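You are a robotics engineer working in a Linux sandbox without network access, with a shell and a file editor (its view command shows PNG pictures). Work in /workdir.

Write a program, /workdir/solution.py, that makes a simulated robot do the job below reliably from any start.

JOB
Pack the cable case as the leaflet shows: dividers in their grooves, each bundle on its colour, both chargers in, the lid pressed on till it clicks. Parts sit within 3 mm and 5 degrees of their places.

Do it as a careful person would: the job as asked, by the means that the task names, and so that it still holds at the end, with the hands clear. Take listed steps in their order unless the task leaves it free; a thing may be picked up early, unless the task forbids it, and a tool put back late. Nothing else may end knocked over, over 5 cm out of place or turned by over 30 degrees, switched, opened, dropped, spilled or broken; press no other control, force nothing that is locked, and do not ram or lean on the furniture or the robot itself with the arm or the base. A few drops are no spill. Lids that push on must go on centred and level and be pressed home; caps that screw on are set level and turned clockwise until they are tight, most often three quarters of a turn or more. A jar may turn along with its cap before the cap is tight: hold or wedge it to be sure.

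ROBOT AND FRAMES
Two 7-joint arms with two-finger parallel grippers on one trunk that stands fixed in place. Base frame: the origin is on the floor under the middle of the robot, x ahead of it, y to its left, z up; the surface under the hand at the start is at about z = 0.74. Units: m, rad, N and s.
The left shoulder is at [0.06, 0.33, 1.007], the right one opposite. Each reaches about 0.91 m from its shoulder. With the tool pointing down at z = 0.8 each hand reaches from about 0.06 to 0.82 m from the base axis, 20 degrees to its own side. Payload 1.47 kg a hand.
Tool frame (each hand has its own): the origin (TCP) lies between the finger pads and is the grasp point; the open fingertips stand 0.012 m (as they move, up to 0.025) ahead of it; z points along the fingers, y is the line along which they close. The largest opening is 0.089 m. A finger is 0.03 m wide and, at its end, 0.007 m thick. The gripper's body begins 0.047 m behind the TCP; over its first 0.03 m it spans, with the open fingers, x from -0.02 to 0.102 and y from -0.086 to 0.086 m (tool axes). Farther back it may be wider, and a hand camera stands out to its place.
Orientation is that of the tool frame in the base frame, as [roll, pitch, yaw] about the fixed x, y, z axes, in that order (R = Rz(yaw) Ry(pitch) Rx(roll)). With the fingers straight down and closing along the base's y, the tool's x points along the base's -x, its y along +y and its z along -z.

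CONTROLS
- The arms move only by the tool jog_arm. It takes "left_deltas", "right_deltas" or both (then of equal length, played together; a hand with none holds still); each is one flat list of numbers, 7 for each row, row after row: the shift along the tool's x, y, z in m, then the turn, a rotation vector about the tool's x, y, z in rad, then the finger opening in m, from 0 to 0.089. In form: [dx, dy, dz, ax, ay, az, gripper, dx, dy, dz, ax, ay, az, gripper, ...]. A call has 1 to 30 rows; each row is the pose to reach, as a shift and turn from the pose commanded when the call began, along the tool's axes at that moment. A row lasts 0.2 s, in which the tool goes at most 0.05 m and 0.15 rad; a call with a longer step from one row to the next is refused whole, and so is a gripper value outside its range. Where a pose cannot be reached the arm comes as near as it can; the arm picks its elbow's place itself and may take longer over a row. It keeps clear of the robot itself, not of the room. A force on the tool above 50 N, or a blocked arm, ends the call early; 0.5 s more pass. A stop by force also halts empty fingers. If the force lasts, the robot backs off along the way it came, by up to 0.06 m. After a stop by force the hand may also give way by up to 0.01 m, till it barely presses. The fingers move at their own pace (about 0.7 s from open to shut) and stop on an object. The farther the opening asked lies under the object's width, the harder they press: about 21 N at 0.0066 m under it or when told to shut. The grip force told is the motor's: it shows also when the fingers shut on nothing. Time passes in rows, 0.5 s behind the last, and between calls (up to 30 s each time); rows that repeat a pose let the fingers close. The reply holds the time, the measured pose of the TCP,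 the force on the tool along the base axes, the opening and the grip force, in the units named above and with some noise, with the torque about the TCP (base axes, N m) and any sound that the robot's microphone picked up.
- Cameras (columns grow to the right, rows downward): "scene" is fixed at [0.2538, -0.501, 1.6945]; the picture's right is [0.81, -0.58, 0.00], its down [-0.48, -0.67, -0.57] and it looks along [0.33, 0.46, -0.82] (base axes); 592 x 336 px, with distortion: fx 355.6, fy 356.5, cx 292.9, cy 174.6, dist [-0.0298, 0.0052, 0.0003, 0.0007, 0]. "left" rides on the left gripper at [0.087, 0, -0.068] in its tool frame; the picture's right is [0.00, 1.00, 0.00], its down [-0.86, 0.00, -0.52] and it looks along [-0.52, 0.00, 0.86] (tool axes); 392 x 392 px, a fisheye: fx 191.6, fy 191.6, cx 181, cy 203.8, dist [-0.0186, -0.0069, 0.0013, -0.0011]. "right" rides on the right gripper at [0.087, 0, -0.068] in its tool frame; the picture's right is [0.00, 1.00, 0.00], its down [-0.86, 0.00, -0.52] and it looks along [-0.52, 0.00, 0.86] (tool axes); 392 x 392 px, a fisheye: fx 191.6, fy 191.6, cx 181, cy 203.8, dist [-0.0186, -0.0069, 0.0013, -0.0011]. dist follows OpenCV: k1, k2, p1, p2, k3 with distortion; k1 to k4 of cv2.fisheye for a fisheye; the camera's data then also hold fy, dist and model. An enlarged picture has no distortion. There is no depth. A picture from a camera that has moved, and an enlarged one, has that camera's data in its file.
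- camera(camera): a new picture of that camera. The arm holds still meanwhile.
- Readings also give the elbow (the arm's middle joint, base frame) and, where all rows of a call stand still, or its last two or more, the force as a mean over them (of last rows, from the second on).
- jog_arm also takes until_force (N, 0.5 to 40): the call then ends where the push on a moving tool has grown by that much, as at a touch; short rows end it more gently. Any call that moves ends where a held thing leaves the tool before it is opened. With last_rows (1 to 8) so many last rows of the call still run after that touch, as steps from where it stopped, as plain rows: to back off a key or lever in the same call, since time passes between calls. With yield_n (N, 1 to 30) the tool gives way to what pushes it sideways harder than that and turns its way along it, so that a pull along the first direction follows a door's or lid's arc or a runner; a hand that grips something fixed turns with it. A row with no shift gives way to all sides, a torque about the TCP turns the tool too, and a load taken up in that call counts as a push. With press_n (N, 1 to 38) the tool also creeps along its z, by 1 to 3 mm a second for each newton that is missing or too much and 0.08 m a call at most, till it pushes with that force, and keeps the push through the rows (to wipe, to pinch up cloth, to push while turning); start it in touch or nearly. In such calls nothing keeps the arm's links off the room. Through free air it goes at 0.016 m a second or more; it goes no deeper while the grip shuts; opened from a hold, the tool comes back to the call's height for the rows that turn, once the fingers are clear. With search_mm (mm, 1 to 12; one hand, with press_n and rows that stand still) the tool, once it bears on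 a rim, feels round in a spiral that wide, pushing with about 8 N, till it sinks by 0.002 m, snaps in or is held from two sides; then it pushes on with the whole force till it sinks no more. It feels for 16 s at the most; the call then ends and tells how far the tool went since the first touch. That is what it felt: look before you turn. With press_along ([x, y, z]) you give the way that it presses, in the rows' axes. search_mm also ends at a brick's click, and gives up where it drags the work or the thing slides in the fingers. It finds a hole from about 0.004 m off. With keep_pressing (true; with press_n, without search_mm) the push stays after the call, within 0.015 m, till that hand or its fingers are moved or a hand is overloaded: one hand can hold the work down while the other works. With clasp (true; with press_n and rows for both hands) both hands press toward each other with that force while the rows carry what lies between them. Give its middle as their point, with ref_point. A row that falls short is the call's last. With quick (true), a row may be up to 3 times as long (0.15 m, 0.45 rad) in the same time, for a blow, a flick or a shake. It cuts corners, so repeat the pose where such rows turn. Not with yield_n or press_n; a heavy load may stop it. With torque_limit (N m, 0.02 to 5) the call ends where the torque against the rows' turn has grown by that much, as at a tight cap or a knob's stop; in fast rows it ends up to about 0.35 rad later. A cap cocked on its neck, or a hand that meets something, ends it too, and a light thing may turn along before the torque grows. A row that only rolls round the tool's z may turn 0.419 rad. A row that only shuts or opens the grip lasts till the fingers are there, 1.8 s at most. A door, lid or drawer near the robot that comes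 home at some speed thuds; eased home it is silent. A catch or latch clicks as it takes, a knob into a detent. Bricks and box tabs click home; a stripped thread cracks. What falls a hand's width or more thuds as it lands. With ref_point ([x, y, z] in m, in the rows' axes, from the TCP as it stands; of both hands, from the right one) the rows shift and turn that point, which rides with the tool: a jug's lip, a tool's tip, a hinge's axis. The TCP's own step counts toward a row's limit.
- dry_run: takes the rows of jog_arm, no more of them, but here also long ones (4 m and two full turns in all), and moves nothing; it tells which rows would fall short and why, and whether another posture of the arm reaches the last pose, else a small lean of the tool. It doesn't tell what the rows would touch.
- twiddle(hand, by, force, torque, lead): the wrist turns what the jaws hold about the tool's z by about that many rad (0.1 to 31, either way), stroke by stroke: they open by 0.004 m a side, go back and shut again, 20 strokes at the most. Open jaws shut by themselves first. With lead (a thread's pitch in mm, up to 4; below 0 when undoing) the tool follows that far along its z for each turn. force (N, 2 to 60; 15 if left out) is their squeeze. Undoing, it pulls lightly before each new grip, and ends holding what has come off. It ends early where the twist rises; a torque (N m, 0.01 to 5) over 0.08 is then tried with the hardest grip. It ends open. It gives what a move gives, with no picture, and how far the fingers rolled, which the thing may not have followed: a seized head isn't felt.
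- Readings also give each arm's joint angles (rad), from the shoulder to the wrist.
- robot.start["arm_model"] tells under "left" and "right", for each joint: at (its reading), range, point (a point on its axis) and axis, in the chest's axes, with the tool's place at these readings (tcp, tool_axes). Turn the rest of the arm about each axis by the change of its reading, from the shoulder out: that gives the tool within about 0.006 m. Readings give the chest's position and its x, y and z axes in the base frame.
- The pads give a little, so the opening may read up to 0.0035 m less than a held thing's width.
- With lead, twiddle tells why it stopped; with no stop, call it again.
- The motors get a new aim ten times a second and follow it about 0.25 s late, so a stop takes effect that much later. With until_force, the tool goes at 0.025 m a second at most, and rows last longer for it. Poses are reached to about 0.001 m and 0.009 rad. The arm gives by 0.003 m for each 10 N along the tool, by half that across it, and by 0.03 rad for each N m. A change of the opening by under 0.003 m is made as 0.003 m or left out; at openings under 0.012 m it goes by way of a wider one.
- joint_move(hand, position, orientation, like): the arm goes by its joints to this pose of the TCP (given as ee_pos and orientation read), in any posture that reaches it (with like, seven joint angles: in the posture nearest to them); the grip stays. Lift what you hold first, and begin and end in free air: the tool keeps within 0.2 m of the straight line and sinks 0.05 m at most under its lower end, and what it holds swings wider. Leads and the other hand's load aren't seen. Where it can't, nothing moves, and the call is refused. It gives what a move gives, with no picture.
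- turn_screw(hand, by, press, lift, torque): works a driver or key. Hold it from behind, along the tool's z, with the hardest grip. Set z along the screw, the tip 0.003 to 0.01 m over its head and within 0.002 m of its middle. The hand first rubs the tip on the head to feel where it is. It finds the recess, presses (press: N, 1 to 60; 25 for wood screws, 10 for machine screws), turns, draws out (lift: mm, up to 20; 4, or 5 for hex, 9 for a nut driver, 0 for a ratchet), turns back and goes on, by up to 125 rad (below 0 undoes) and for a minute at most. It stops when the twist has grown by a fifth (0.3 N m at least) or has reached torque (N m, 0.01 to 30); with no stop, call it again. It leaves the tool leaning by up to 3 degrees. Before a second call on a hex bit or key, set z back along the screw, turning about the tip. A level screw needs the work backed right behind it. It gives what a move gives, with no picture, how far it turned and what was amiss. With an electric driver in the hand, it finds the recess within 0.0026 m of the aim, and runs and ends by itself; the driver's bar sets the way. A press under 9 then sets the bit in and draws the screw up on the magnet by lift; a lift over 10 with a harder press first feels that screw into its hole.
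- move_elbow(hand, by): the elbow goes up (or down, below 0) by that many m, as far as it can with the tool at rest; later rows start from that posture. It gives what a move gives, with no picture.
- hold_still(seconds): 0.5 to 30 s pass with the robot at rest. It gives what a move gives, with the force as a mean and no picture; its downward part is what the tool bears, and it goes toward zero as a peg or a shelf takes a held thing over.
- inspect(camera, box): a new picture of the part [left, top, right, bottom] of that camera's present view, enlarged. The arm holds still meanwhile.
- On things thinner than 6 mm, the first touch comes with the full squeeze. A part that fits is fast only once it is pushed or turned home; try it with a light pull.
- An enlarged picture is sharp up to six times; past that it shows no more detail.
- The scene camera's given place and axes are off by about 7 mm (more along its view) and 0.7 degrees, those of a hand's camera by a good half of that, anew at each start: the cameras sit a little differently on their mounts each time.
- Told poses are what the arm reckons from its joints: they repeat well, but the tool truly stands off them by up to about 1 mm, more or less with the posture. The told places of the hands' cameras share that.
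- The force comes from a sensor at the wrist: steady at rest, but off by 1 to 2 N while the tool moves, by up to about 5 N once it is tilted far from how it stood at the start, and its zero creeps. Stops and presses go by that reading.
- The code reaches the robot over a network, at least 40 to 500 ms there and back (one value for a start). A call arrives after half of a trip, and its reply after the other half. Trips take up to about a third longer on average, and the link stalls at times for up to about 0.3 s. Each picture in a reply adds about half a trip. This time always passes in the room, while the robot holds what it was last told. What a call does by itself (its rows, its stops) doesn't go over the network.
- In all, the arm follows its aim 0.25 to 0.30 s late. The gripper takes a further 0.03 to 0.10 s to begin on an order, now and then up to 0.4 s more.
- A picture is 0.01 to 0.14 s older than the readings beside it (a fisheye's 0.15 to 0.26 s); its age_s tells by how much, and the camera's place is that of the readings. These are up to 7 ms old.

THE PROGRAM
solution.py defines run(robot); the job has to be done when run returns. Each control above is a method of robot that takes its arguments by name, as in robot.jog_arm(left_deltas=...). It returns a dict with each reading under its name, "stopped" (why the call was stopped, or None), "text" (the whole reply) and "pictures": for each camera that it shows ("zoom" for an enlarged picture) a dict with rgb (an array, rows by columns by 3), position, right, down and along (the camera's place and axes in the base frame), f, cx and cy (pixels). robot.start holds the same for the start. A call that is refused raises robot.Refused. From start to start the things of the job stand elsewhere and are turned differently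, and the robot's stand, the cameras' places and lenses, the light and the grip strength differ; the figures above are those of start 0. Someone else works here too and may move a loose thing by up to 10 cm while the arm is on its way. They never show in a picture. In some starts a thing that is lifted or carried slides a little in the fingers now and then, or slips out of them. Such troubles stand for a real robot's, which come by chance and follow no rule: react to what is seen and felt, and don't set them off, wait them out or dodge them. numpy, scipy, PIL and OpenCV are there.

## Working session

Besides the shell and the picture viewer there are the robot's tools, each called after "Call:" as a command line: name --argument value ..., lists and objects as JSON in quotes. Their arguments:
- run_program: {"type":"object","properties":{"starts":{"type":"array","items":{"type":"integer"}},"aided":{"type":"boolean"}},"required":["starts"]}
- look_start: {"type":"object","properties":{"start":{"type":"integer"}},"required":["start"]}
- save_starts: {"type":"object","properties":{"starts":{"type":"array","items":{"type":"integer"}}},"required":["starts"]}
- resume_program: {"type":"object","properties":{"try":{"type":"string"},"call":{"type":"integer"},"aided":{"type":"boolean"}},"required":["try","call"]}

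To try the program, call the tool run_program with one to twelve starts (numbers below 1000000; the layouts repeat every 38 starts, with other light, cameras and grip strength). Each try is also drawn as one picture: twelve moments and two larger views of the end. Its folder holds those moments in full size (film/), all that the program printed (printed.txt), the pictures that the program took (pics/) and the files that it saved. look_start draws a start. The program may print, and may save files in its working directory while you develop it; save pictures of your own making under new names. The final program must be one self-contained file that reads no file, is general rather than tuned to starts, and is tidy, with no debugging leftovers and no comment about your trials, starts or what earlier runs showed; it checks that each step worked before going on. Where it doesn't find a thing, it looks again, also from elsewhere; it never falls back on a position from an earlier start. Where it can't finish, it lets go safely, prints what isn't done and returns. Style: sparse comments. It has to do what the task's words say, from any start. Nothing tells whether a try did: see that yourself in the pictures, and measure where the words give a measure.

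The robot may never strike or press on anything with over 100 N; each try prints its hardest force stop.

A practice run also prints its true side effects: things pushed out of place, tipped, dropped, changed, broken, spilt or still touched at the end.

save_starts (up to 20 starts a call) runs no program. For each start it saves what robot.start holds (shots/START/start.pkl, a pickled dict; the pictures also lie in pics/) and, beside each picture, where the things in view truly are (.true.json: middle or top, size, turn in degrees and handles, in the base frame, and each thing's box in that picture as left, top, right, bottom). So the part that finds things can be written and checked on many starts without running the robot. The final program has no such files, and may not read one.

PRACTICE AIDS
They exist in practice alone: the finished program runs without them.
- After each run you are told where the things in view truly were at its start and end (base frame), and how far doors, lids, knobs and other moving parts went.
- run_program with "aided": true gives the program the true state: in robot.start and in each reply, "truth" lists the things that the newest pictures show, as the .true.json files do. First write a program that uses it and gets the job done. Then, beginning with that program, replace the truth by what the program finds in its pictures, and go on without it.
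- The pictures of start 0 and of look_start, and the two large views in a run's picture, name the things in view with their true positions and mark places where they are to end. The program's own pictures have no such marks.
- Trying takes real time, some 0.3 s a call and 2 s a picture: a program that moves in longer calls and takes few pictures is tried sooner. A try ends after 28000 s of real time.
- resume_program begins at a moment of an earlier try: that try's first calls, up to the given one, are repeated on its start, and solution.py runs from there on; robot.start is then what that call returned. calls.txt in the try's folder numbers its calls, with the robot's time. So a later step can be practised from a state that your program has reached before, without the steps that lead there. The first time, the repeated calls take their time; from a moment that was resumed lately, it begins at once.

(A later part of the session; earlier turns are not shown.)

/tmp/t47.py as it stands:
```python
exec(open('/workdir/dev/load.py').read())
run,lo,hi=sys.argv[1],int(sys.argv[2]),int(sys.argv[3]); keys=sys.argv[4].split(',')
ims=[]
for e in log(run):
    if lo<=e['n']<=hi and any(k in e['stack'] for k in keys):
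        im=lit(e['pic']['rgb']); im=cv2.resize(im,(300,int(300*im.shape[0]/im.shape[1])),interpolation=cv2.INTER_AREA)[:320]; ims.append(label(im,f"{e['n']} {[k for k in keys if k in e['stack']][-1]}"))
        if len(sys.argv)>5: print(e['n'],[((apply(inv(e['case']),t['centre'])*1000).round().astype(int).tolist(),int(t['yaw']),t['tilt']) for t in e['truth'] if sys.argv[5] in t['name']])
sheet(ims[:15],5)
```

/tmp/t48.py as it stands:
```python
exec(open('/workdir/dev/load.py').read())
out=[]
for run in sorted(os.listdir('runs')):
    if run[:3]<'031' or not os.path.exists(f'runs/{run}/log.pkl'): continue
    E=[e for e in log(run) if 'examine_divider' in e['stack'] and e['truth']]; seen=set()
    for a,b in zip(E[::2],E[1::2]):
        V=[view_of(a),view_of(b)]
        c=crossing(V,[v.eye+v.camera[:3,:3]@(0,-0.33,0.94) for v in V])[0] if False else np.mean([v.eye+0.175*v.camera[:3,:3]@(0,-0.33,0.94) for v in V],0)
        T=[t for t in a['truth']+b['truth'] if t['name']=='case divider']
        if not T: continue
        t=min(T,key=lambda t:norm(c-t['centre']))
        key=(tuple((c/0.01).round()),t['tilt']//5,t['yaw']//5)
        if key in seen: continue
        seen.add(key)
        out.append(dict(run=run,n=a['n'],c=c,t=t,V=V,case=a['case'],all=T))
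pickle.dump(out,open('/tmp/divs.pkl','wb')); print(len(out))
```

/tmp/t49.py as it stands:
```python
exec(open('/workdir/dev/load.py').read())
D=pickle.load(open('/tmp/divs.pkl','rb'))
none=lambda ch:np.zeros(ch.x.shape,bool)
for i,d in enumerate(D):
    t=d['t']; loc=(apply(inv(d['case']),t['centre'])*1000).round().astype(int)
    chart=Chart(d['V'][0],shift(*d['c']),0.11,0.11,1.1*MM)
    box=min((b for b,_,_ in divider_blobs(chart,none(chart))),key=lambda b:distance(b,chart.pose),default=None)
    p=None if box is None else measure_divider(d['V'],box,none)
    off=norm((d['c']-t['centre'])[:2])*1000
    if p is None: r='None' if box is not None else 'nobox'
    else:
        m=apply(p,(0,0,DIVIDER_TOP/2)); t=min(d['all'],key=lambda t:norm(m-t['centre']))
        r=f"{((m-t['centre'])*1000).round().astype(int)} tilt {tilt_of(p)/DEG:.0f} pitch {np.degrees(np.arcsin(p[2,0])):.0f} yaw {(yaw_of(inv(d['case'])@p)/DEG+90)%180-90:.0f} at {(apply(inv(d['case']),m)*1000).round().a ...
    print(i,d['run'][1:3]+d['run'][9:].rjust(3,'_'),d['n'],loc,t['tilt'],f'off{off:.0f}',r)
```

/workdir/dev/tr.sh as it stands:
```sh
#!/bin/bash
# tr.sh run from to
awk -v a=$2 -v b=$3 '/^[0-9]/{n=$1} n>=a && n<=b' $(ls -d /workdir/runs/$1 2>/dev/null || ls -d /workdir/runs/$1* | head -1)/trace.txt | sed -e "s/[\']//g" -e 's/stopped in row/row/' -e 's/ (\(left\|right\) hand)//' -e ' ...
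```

```bash
cd /workdir; python3 /tmp/t47.py 039_start35 66 240 examine_divider,sight divider | cut -c1-200 | head -8; dev/tr.sh 039_start35 90 100 | cut -c1-150;  dev/tr.sh 039_start35 196 203 | cut -c1-150; dev/tr.sh 039_start35 228 234 | cut -c1-150
```

```text
84 [([-26, -202, 19], -146, 73), ([0, -280, 17], -90, 0), ([36, -280, 17], -90, 0), ([72, -280, 17], -90, 0)]
87 [([-26, -202, 19], -146, 73), ([0, -280, 17], -90, 0), ([36, -280, 17], -90, 0), ([72, -280, 17], -90, 0)]
95 [([-26, -202, 20], -146, 73), ([0, -280, 18], -90, 0), ([36, -280, 18], -90, 0), ([72, -280, 18], -90, 0)]
118 [([-26, -202, 19], -146, 73), ([1, -280, 17], -90, 0), ([36, -281, 17], -90, 0), ([72, -281, 17], -90, 0)]
121 [([-26, -202, 19], -146, 73), ([1, -280, 17], -90, 0), ([36, -281, 17], -90, 0), ([72, -281, 17], -90, 0)]
129 [([-26, -202, 20], -146, 73), ([1, -280, 18], -90, 0), ([36, -281, 18], -90, 0), ([72, -281, 18], -90, 0)]
152 [([-26, -202, 19], -146, 73), ([0, -280, 17], -90, 0), ([36, -280, 17], -90, 0), ([72, -280, 17], -90, 0)]
155 [([-26, -202, 19], -146, 73), ([0, -280, 17], -90, 0), ([36, -280, 17], -90, 0), ([72, -280, 17], -90, 0)]

90 t148.9 travel.swing left [-211.1 28.4 186.3] F[0.0, 0.2, 0.6] el0.39,0.0 op0.0 g22.9 
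91 t150.0 move.play left [-210.8 28.5 186.5] F[0.1, 0.1, 0.2] el0.39,0.0 op0.0 g23.0 
93 t152.9 travel.swing left [ -19.2 -217.3 117.1] F[-0.3, -0.1, -0.4] el0.17,-0.0 op0.0 g22.7 
94 t154.3 move.play left [ -19.5 -216.6 74.9] F[-0.1, 0.1, -0.4] el0.17,-0.0 op0.042 g0.0 
96 t155.8 move.play left [ -18.6 -217.1 74.4] F[-0.2, 0.2, -0.5] el0.17,-0.0 op0.042 g0.0 
97 t158.4 take.feel left [ -20.6 -212.7 58.8] F[-0.2, 0.9, 1.4] el0.17,-0.0 op0.0423 g0.2 row 9: TOUCH 
98 t159.5 move.play left [ -20.7 -213.1 59.5] F[-0.3, 0.8, 1.3] el0.17,-0.0 op0.042 g0.1 
99 t160.6 move.play left [ -18.8 -216.7 73.3] F[0.0, 0.1, -0.6] el0.17,-0.0 op0.042 g0.0 
100 t162.8 move.play left [ -19.4 -217.7 116.3] F[0.0, 0.1, -0.5] el0.18,-0.0 op0.042 g0.0 

196 t300.6 move.play left [ 4.1 -200. 82.1] F[-0.3, 0.4, 0.0] el0.18,0.0 op0.042 g0.1 
198 t302.1 move.play left [ 4.4 -200.3 80.5] F[-0.2, 0.3, -0.4] el0.18,0.0 op0.042 g0.1 
199 t305.9 take.feel left [ 0.2 -193.7 47.8] F[1.6, -0.1, -1.3] el0.17,-0.0 op0.042 g0.8 row 15: TOUCH 
200 t307.0 move.play left [ 0.3 -193.7 50.5] F[0.3, -0.1, -0.5] el0.18,-0.0 op0.042 g0.2 
201 t308.4 take.grip left [ 0.2 -194.6 49.5] F[-0.2, 0.3, -0.3] el0.17,-0.0 op0.0 g23.0 
202 t309.7 take.grip left [ 0.3 -194.6 49.6] F[-0.1, 0.2, -0.3] el0.17,-0.0 op0.0417 g0.0 
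203 t312.6 move.play left [ 0.4 -194.5 117.4] F[-0.1, 0.2, -0.7] el0.18,-0.0 op0.0417 g0.0 

228 t348.6 travel.swing right [ 20. -179.2 116.2] F[-0.1, 0.0, 0.5] el-0.22,0.0 op0.0 g22.5 
229 t350.7 move.play right [ 19.5 -178.1 64.1] F[-0.2, -0.1, 0.7] el-0.21,0.0 op0.042 g0.1 
231 t352.2 move.play right [ 18.6 -179.2 64.2] F[0.1, -0.2, 0.7] el-0.21,0.0 op0.042 g0.0 
232 t353.8 take.feel right [ 18.9 -179. 59.9] F[-0.3, -0.3, 1.3] el-0.21,0.0 op0.042 g0.0 row 4: TOUCH 
233 t354.9 move.play right [ 19. -178.8 60.8] F[-0.2, -0.1, 0.7] el-0.21,0.0 op0.042 g0.2 
234 t356.0 move.play right [ 19.2 -178.8 63.8] F[0.0, -0.1, 0.6] el-0.21,0.0 op0.042 g0.0 
```

View /tmp/a.png

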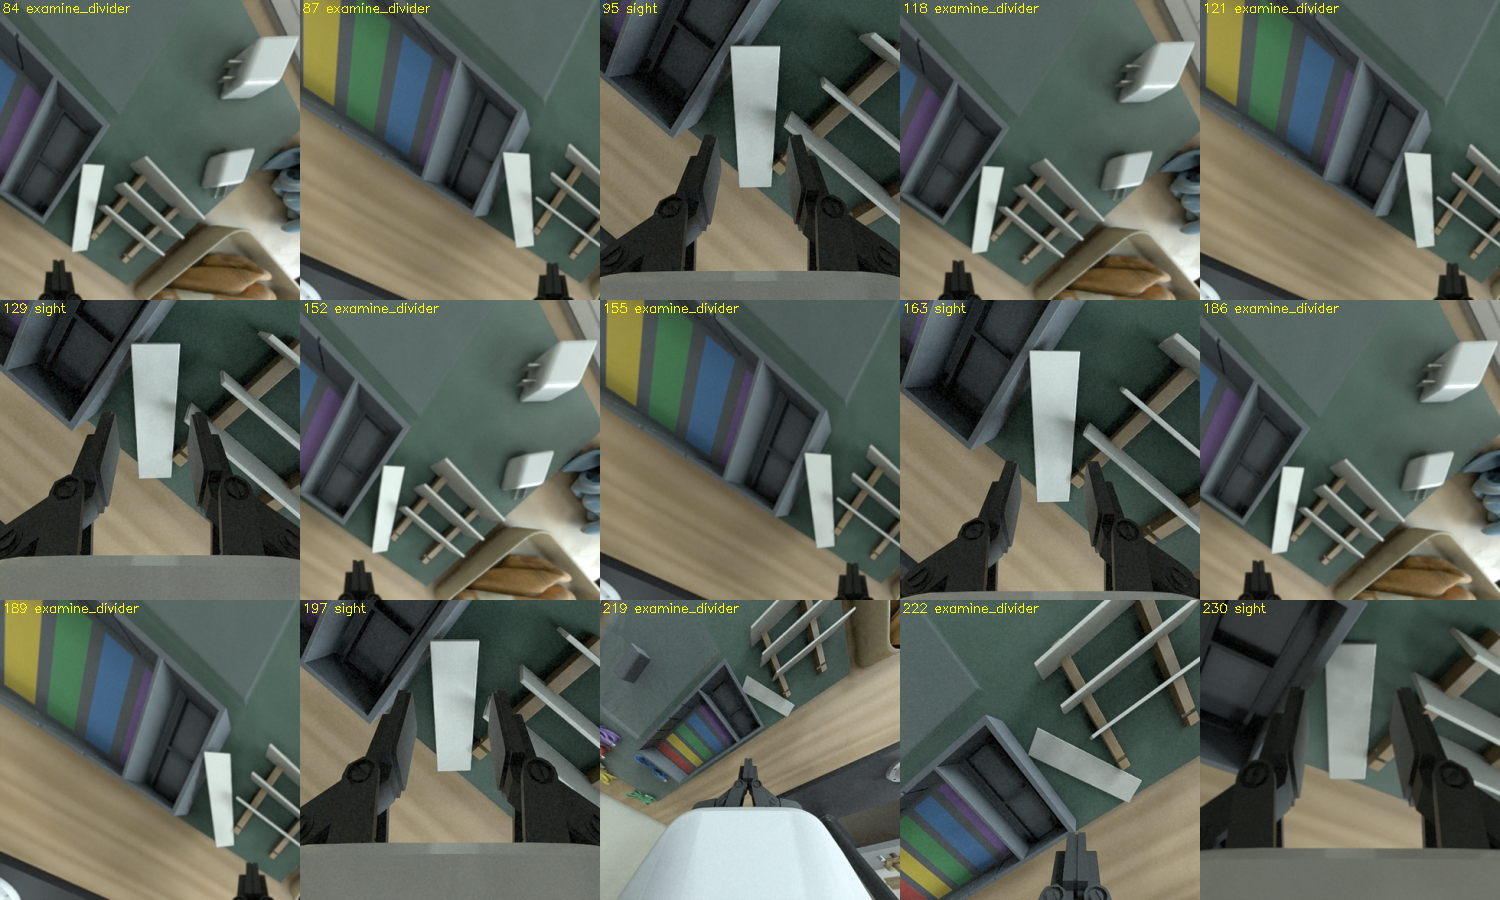

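```bash
cd /workdir; python3 /tmp/t47.py 039_start12 340 430 survey,examine_divider,sight divider | cut -c1-100 | head -3; cp /tmp/a.png /tmp/b.png;  python3 /tmp/t47.py 039_start7 140 490 examine_divider,sight divider | cut -c1-150 | awk 'NR%3==0'; dev/tr.sh 039_start7 250 266 | cut -c1-170
```

```text
344 [([-5, -176, 29], -61, 79), ([2, 102, 20], 179, 0), ([3, 10, 20], -1, 0), ([2, 57, 20], 179, 180
347 [([-5, -176, 29], -61, 79), ([2, 102, 20], 179, 0), ([3, 10, 20], -1, 0), ([2, 57, 20], 179, 180
350 [([-5, -176, 29], -61, 79), ([2, 102, 20], 179, 0), ([3, 10, 20], -1, 0), ([2, 57, 20], 179, 180
159 [([-20, -262, 13], -92, 90), ([2, -283, 18], -90, 0), ([1, 103, 19], 180, 0), ([66, -183, 9], -144, 93)]
197 [([-20, -262, 13], -92, 90), ([3, -283, 18], -90, 0), ([1, 103, 19], 180, 0), ([63, -182, 9], -147, 93)]
235 [([-20, -262, 13], -92, 90), ([2, -283, 18], -90, 0), ([1, 103, 19], 180, 0), ([61, -180, 9], -149, 93)]
260 [([-21, -262, 13], -90, 90), ([2, -283, 18], -90, 0), ([1, 103, 19], 180, 0), ([-152, -1, -7], -90, 90)]
291 [([-22, -263, 13], -90, 90), ([1, -283, 18], -90, 0), ([1, 103, 19], 180, 0), ([-151, 2, -7], -89, 90)]
331 [([-21, -263, 13], -90, 90), ([2, -284, 18], -90, 0), ([1, 102, 19], 180, 0), ([-153, 178, -7], 90, 90)]
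364 [([-21, -263, 13], -90, 90), ([2, -284, 18], -90, 0), ([1, 102, 19], 180, 0), ([-152, 178, -7], 90, 90)]
397 [([-21, -263, 13], -90, 90), ([2, -284, 18], -90, 0), ([1, 102, 19], 180, 0), ([-152, 178, -7], 90, 90)]
427 [([-21, -262, 13], -90, 90), ([2, -283, 18], -90, 0), ([1, 103, 19], 180, 0), ([-153, 178, -7], 90, 90)]
463 [([-21, -263, 13], -90, 90), ([2, -284, 18], -90, 0), ([1, 102, 19], 180, 0), ([-152, 178, -7], 90, 90)]
477 [([-21, -263, 13], -90, 90), ([2, -284, 18], -90, 0), ([1, 102, 19], 180, 0), ([-152, 178, -7], 90, 90)]

250 t370.6 travel.swing left [-265.1 45.2 116.7] F[0.0, -0.7, 0.7] el0.39,0.0 op0.0 g22.8 
251 t371.8 move.play left [-264.6 45.4 84.1] F[0.2, -0.1, 0.5] el0.36,0.0 op0.0 g22.8 
253 t373.1 move.play left [-265.1 45.7 117. ] F[0.2, -0.1, 0.3] el0.39,0.0 op0.0 g22.2 
254 t374.2 travel.swing left [-174.6 45.5 116.7] F[0.0, -0.4, 0.3] el0.33,-0.0 op0.0 g22.4 
255 t375.5 move.play left [-174.6 45.5 84.7] F[0.1, -0.2, 0.2] el0.32,0.0 op0.0 g23.0 
257 t377.0 move.play left [-174.9 45.9 117.1] F[0.2, -0.2, 0.2] el0.33,0.0 op0.0423 g0.0 
258 t380.4 travel.swing left [-151.6 48.9 117.3] F[-0.2, -0.3, 0.1] el0.31,0.1 op0.0423 g0.0 
259 t381.8 move.play left [-151.9 49. 56. ] F[-0.1, -0.3, 0.8] el0.29,0.1 op0.0423 g0.0 
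261 t383.0 move.play left [-151.5 46.5 55.2] F[-0.1, -0.2, 0.2] el0.28,0.1 op0.0423 g0.0 
262 t387.1 take.feel left [-151.6 46.2 16. ] F[-0.3, -0.4, 2.5] el0.26,0.0 op0.0423 g0.0 
263 t388.3 take.grip left [-152. 46.2 16.8] F[-0.5, 0.2, 5.8] el0.27,0.0 op0.0309 g27.7 
264 t389.9 move.play left [-152.1 46.6 59.1] F[-0.3, 0.0, 0.0] el0.28,0.0 op0.0 g19.6 row 6: the held thing left the tool | divider [-44.3 1.1 66.1] yaw -89.0 tilt 90
266 t393.9 move.play left [-152.5 47.3 117.4] F[-0.3, -0.2, 0.5] el0.31,0.0 op0.0 g20.1 
```

View /tmp/b.png

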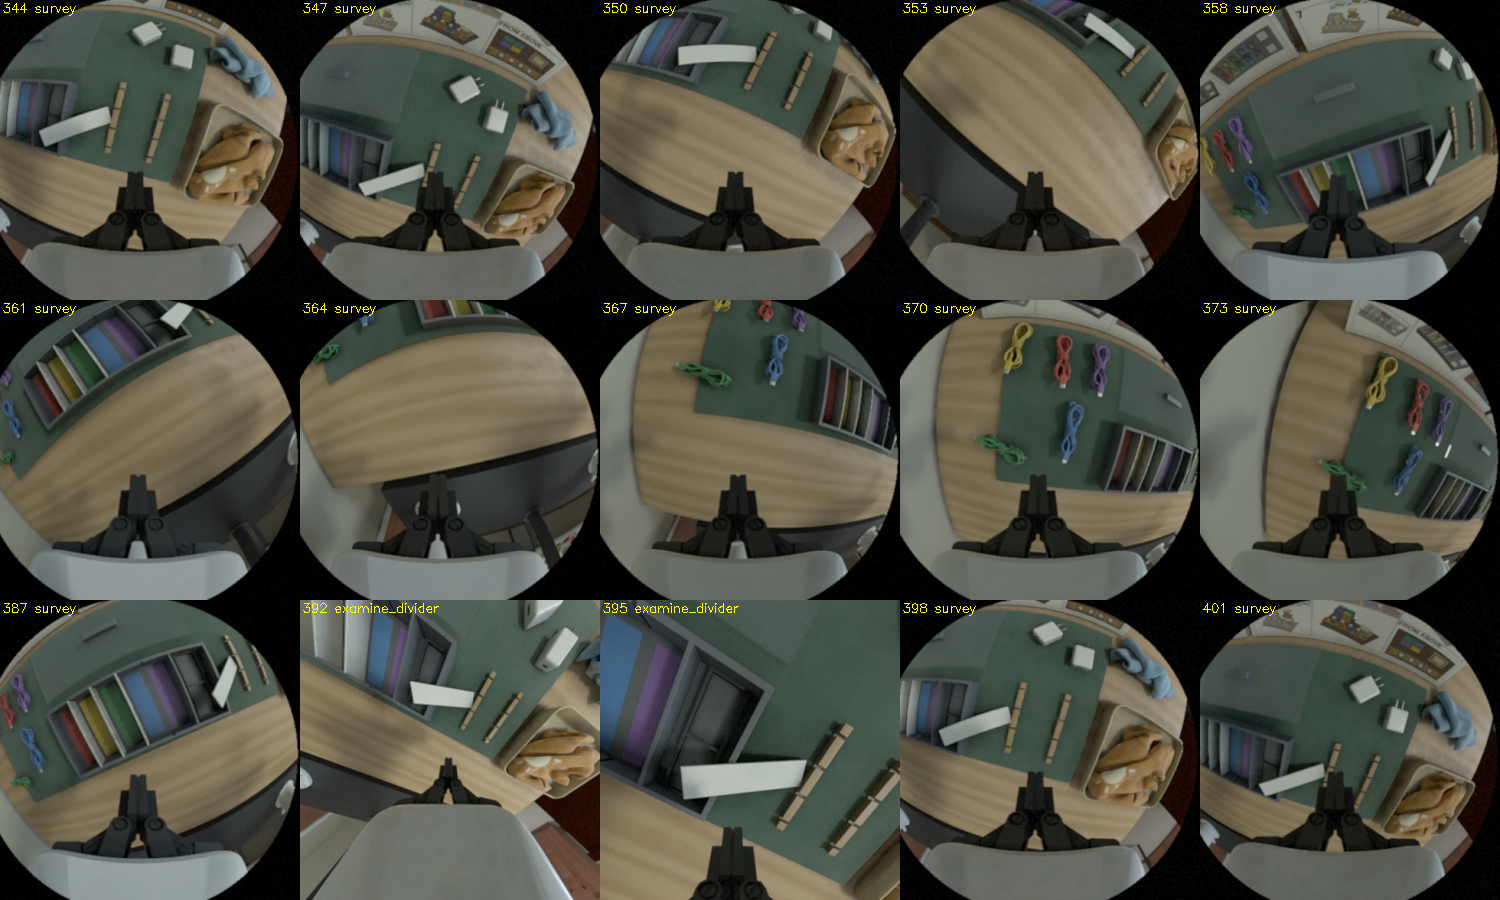

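View /tmp/a.png

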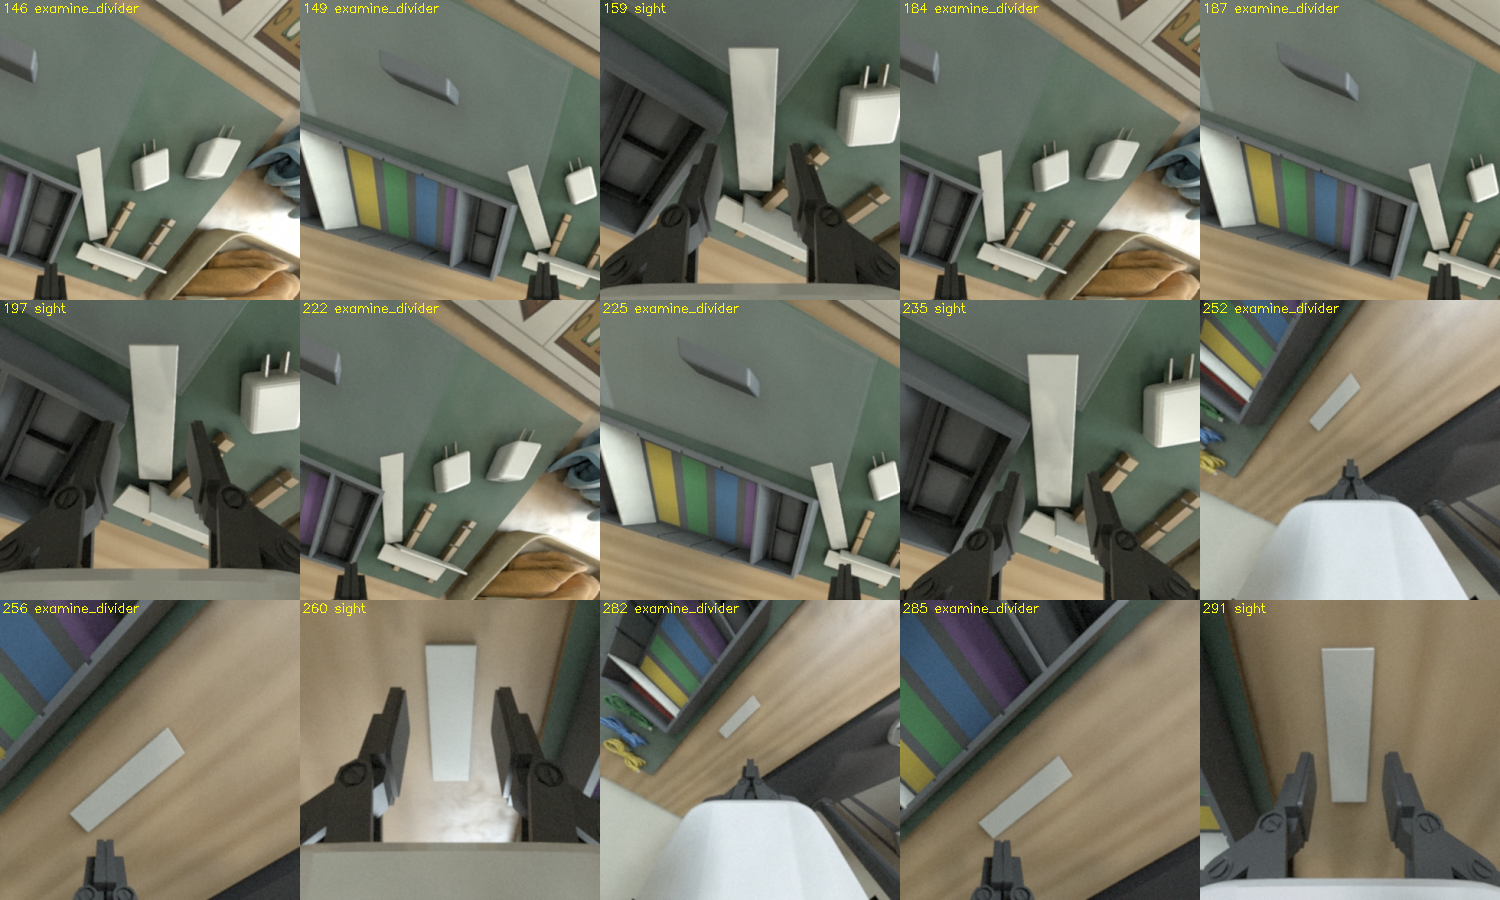

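```bash
cd /workdir; for f in runs/0[23]*/trace.txt; do r=$(basename $(dirname $f)); grep -h -A1 "left the tool" $f | tr -d "'" | paste - - 2>/dev/null | grep "left the tool" | sed -e 's/ F\[[^]]*\] el[^ ]*//' -e 's/stopped in //' -e 's/ (\(left\|right\) hand): the held thing left the tool//' | tr -s ' \t' ' ' | sed "s/^/$r /" | cut -c1-190; done | head -50
```

```text
021_start6 50 t126.7 [recover, travel, move] right [ -28.6 -222.2 117.9] F[-0.5, -0.1, 0.1] op0.0 g18.2 row 15; the commanded pose is now the measured one 
029_start35 120 t193.9 [hover, travel, swing] right [ 59.9 -156.1 115.5] op0.0 g22.3 stopped case divider in tool [-41. 32.2 96.6] yaw -110.0 tilt 90
030_start11 139 t219.8 [carry, glide, play] right [ 56.2 -227.1 96.4] op0.0 g22.8 row 6 case divider in tool [-41.6 11.9 75.4] yaw -90.0 tilt 90
031_start11 84 t138.0 [take, move, play] right [ 3.7 -292. 89.4] op0.0 g22.4 row 7 case divider in tool [-7. 0.7 71.9] yaw -90.0 tilt 0
031_start35 60 t104.0 [take, move, play] left [ -34.7 -290.3 90.4] op0.0 g22.5 row 7 case divider in tool [-7.6 -1.1 73.3] yaw -90.0 tilt 0
031_start35 -- 114 t196.1 [take, move, play] left [ 72.6 -270.1 86.4] op0.0 g23.2 row 6 
037_start12 92 t147.3 [carry, glide, play] right [ -0.6 -203.2 97.4] op0.0 g18.4 row 6 case divider in tool [-44.6 22.1 75. ] yaw -99.0 tilt 88
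037_start12 -- 222 t342.0 [pick_up_divider, turn_over, swing] left [-191.3 -90.8 165. ] op0.0 g16.4 stopped [heard: thud]
037_start12 276 t410.9 [carry, glide, play] right [-217. -189.4 107.6] op0.0 g12.5 row 3 case divider in tool [-55.3 30.3 112.8] yaw 123.0 tilt 89
037_start23 134 t246.3 [take, move, play] right [ 73.9 -290.8 90.2] op0.0 g23.3 row 7 case divider in tool [-4.2 -0. 67.1] yaw -89.0 tilt 7
037_start28 368 t575.7 [swing, glide, play] right [-131.3 -72.6 161.4] op0.0 g21.7 row 16 [heard: thud] cable bundle in tool [-62. 118. 125.1] yaw -20.0 tilt 64
038_start30 58 t104.8 [take, move, play] right [ -33.2 -292.6 89.6] op0.0 g22.7 row 7 case divider in tool [-7.6 -0.5 72.6] yaw -90.0 tilt 0
038_start30 -- 159 t267.3 [take, move, play] right [ 38.5 -292.1 89. ] op0.0 g22.6 row 7 
038_start35 144 t227.5 [turn_over, take, grip] right [ -16.2 -193.5 37. ] op0.0 g21.9 row 1 146 t230.6 [turn_over, take, grip] right [ -16.1 -193.5 37. ] F[-0.2, 0.0, 0.6] el-0.22,0.0 op0.04
038_start35 -- 753 t1048.5 [turn_over, take, grip] right [ -39. -289.9 37.8] op0.0 g21.2 row 1 
039_start7 264 t389.9 [take, move, play] left [-152.1 46.6 59.1] op0.0 g19.6 row 6 case divider in tool [-44.3 1.1 66.1] yaw -89.0 tilt 90
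```

```bash
cd /workdir; sed -i "s/run\[:3\]<'031'/run[:3]<sys.argv[1]/" /tmp/t48.py; python3 /tmp/t48.py 039; python3 /tmp/t49.py | tr -s ' ' | cut -c1-120; dev/tr.sh 039_start7 294 304 | cut -c1-170
```

```text
23
0 39_12 82 [ -4 -179 36] 46 off152 nobox
1 39_12 90 [ -4 -179 37] 46 off18 [-1 1 0] tilt 47 pitch 22 yaw -62 at [ -5 -178 37]
2 39_12 156 [ 0 102 19] 0 off129 nobox
3 39_12 164 [ -7 -176 31] 90 off14 [-1 0 1] tilt 90 pitch 26 yaw -64 at [ -8 -175 32]
4 39_12 173 [ 64 -192 13] 64 off8 [-2 1 2] tilt 63 pitch -4 yaw 19 at [ 63 -191 15]
5 39_12 203 [-150 -2 -7] 90 off15 [0 0 1] tilt 90 pitch -0 yaw -90 at [-150 -1 -5]
6 39_12 276 [ 0 -23 5] 90 off15 [0 0 2] tilt 90 pitch 0 yaw 33 at [ 0 -23 7]
7 39_12 302 [-153 -3 -7] 90 off13 [0 0 1] tilt 90 pitch -0 yaw -89 at [-153 -3 -6]
8 39_12 392 [ -6 -175 29] 79 off14 [-1 1 0] tilt 81 pitch 20 yaw -60 at [ -7 -175 29]
9 39_12 518 [ -7 -176 29] 79 off163 nobox
10 39_12 560 [ -7 -176 29] 79 off15 [0 1 2] tilt 79 pitch -22 yaw -60 at [ -7 -176 30]
11 39_12 668 [ -6 -175 29] 79 off15 [0 0 2] tilt 80 pitch 22 yaw -60 at [ -6 -175 30]
12 39_12 686 [ -6 -175 29] 79 off157 nobox
13 39_30 80 [ -4 -37 21] 90 off4 [ 0 -1 2] tilt 90 pitch 14 yaw 30 at [ -5 -38 23]
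14 39_30 103 [-150 2 -8] 90 off13 [ 0 -1 1] tilt 90 pitch 0 yaw 90 at [-150 1 -6]
15 39_35 84 [ -26 -202 19] 73 off9 [ 0 -1 3] tilt 75 pitch 12 yaw 34 at [ -25 -203 22]
16 39_35 219 [ -23 -203 1] 90 off35 [0 0 2] tilt 90 pitch -0 yaw 30 at [ -23 -204 3]
17 39__7 146 [ 66 -183 9] 93 off21 [-2 -1 1] tilt 90 pitch -6 yaw 36 at [ 64 -184 10]
18 39__7 184 [ 63 -182 9] 93 off20 [-1 0 1] tilt 90 pitch -6 yaw 33 at [ 62 -182 10]
19 39__7 252 [-152 -1 -7] 90 off11 [0 0 1] tilt 90 pitch -0 yaw -90 at [-152 -1 -5]
20 39__7 282 [-151 2 -7] 90 off16 [-1 -1 1] tilt 90 pitch -0 yaw -89 at [-152 1 -6]
21 39__7 325 [ -21 -263 13] 90 off15 [-2 -1 1] tilt 90 pitch -1 yaw -90 at [ -23 -263 15]
22 39__7 474 [ -21 -263 13] 90 off20 [-2 -1 1] tilt 90 pitch 0 yaw -90 at [ -23 -264 14]

294 t431.3 move.play left [-151. 2.2 17.1] F[-0.2, 0.4, 0.3] el0.24,0.0 op0.0417 g0.0 
295 t432.6 take.grip left [-150.9 2.1 17.2] F[-0.2, 0.3, 0.3] el0.24,0.0 op0.0309 g27.7 
296 t434.6 move.play left [-151.4 1.1 62.6] F[-0.4, 0.6, -0.1] el0.26,0.0 op0.0309 g28.1 | divider [-0.2 -0.1 23.5] yaw -89.0 tilt 90
297 t436.0 move.play left [-151. 1.5 95.9] F[-0.2, 0.0, 0.3] el0.28,0.0 op0.0309 g27.8 | divider [ 0.1 0.3 23.8] yaw -89.0 tilt 90
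298 t440.8 glide.play left [-151.5 108.9 96. ] F[-0.5, 0.1, 0.0] el0.32,-0.1 op0.0309 g27.3 | divider [ 0.5 -0.4 23.9] yaw 19.0 tilt 90
299 t444.7 glide.play left [-152.2 178.1 95.7] F[-0.1, 0.4, 0.2] el0.33,-0.0 op0.0309 g27.1 | divider [ 0.3 -0.1 23.6] yaw 90.0 tilt 90
300 t446.3 move.play left [-152.2 178.3 41.8] F[-0.1, 0.0, 0.4] el0.32,-0.0 op0.0309 g27.6 | divider [ 0.1 -0.1 23.7] yaw 90.0 tilt 90
301 t450.6 put_down.feel left [-151.8 178. 17.2] F[0.3, -0.1, 0.6] el0.31,-0.0 op0.0309 g27.4 row 19: TOUCH | divider [ 0.4 -0.5 23.1] yaw 90.0 tilt 90
302 t451.6 release.grip left [-151.8 178. 17.2] F[0.3, 0.0, 0.5] el0.31,-0.0 op0.0417 g0.0 | divider [ 0.4 -0.5 24.1] yaw 90.0 tilt 90
303 t453.5 move.play left [-151.6 177.8 67.5] F[0.0, 0.5, 0.7] el0.32,-0.0 op0.0417 g0.1 
304 t455.7 move.play left [-151.7 178. 117.4] F[-0.4, 0.1, 0.2] el0.34,-0.0 op0.0417 g0.0 
```

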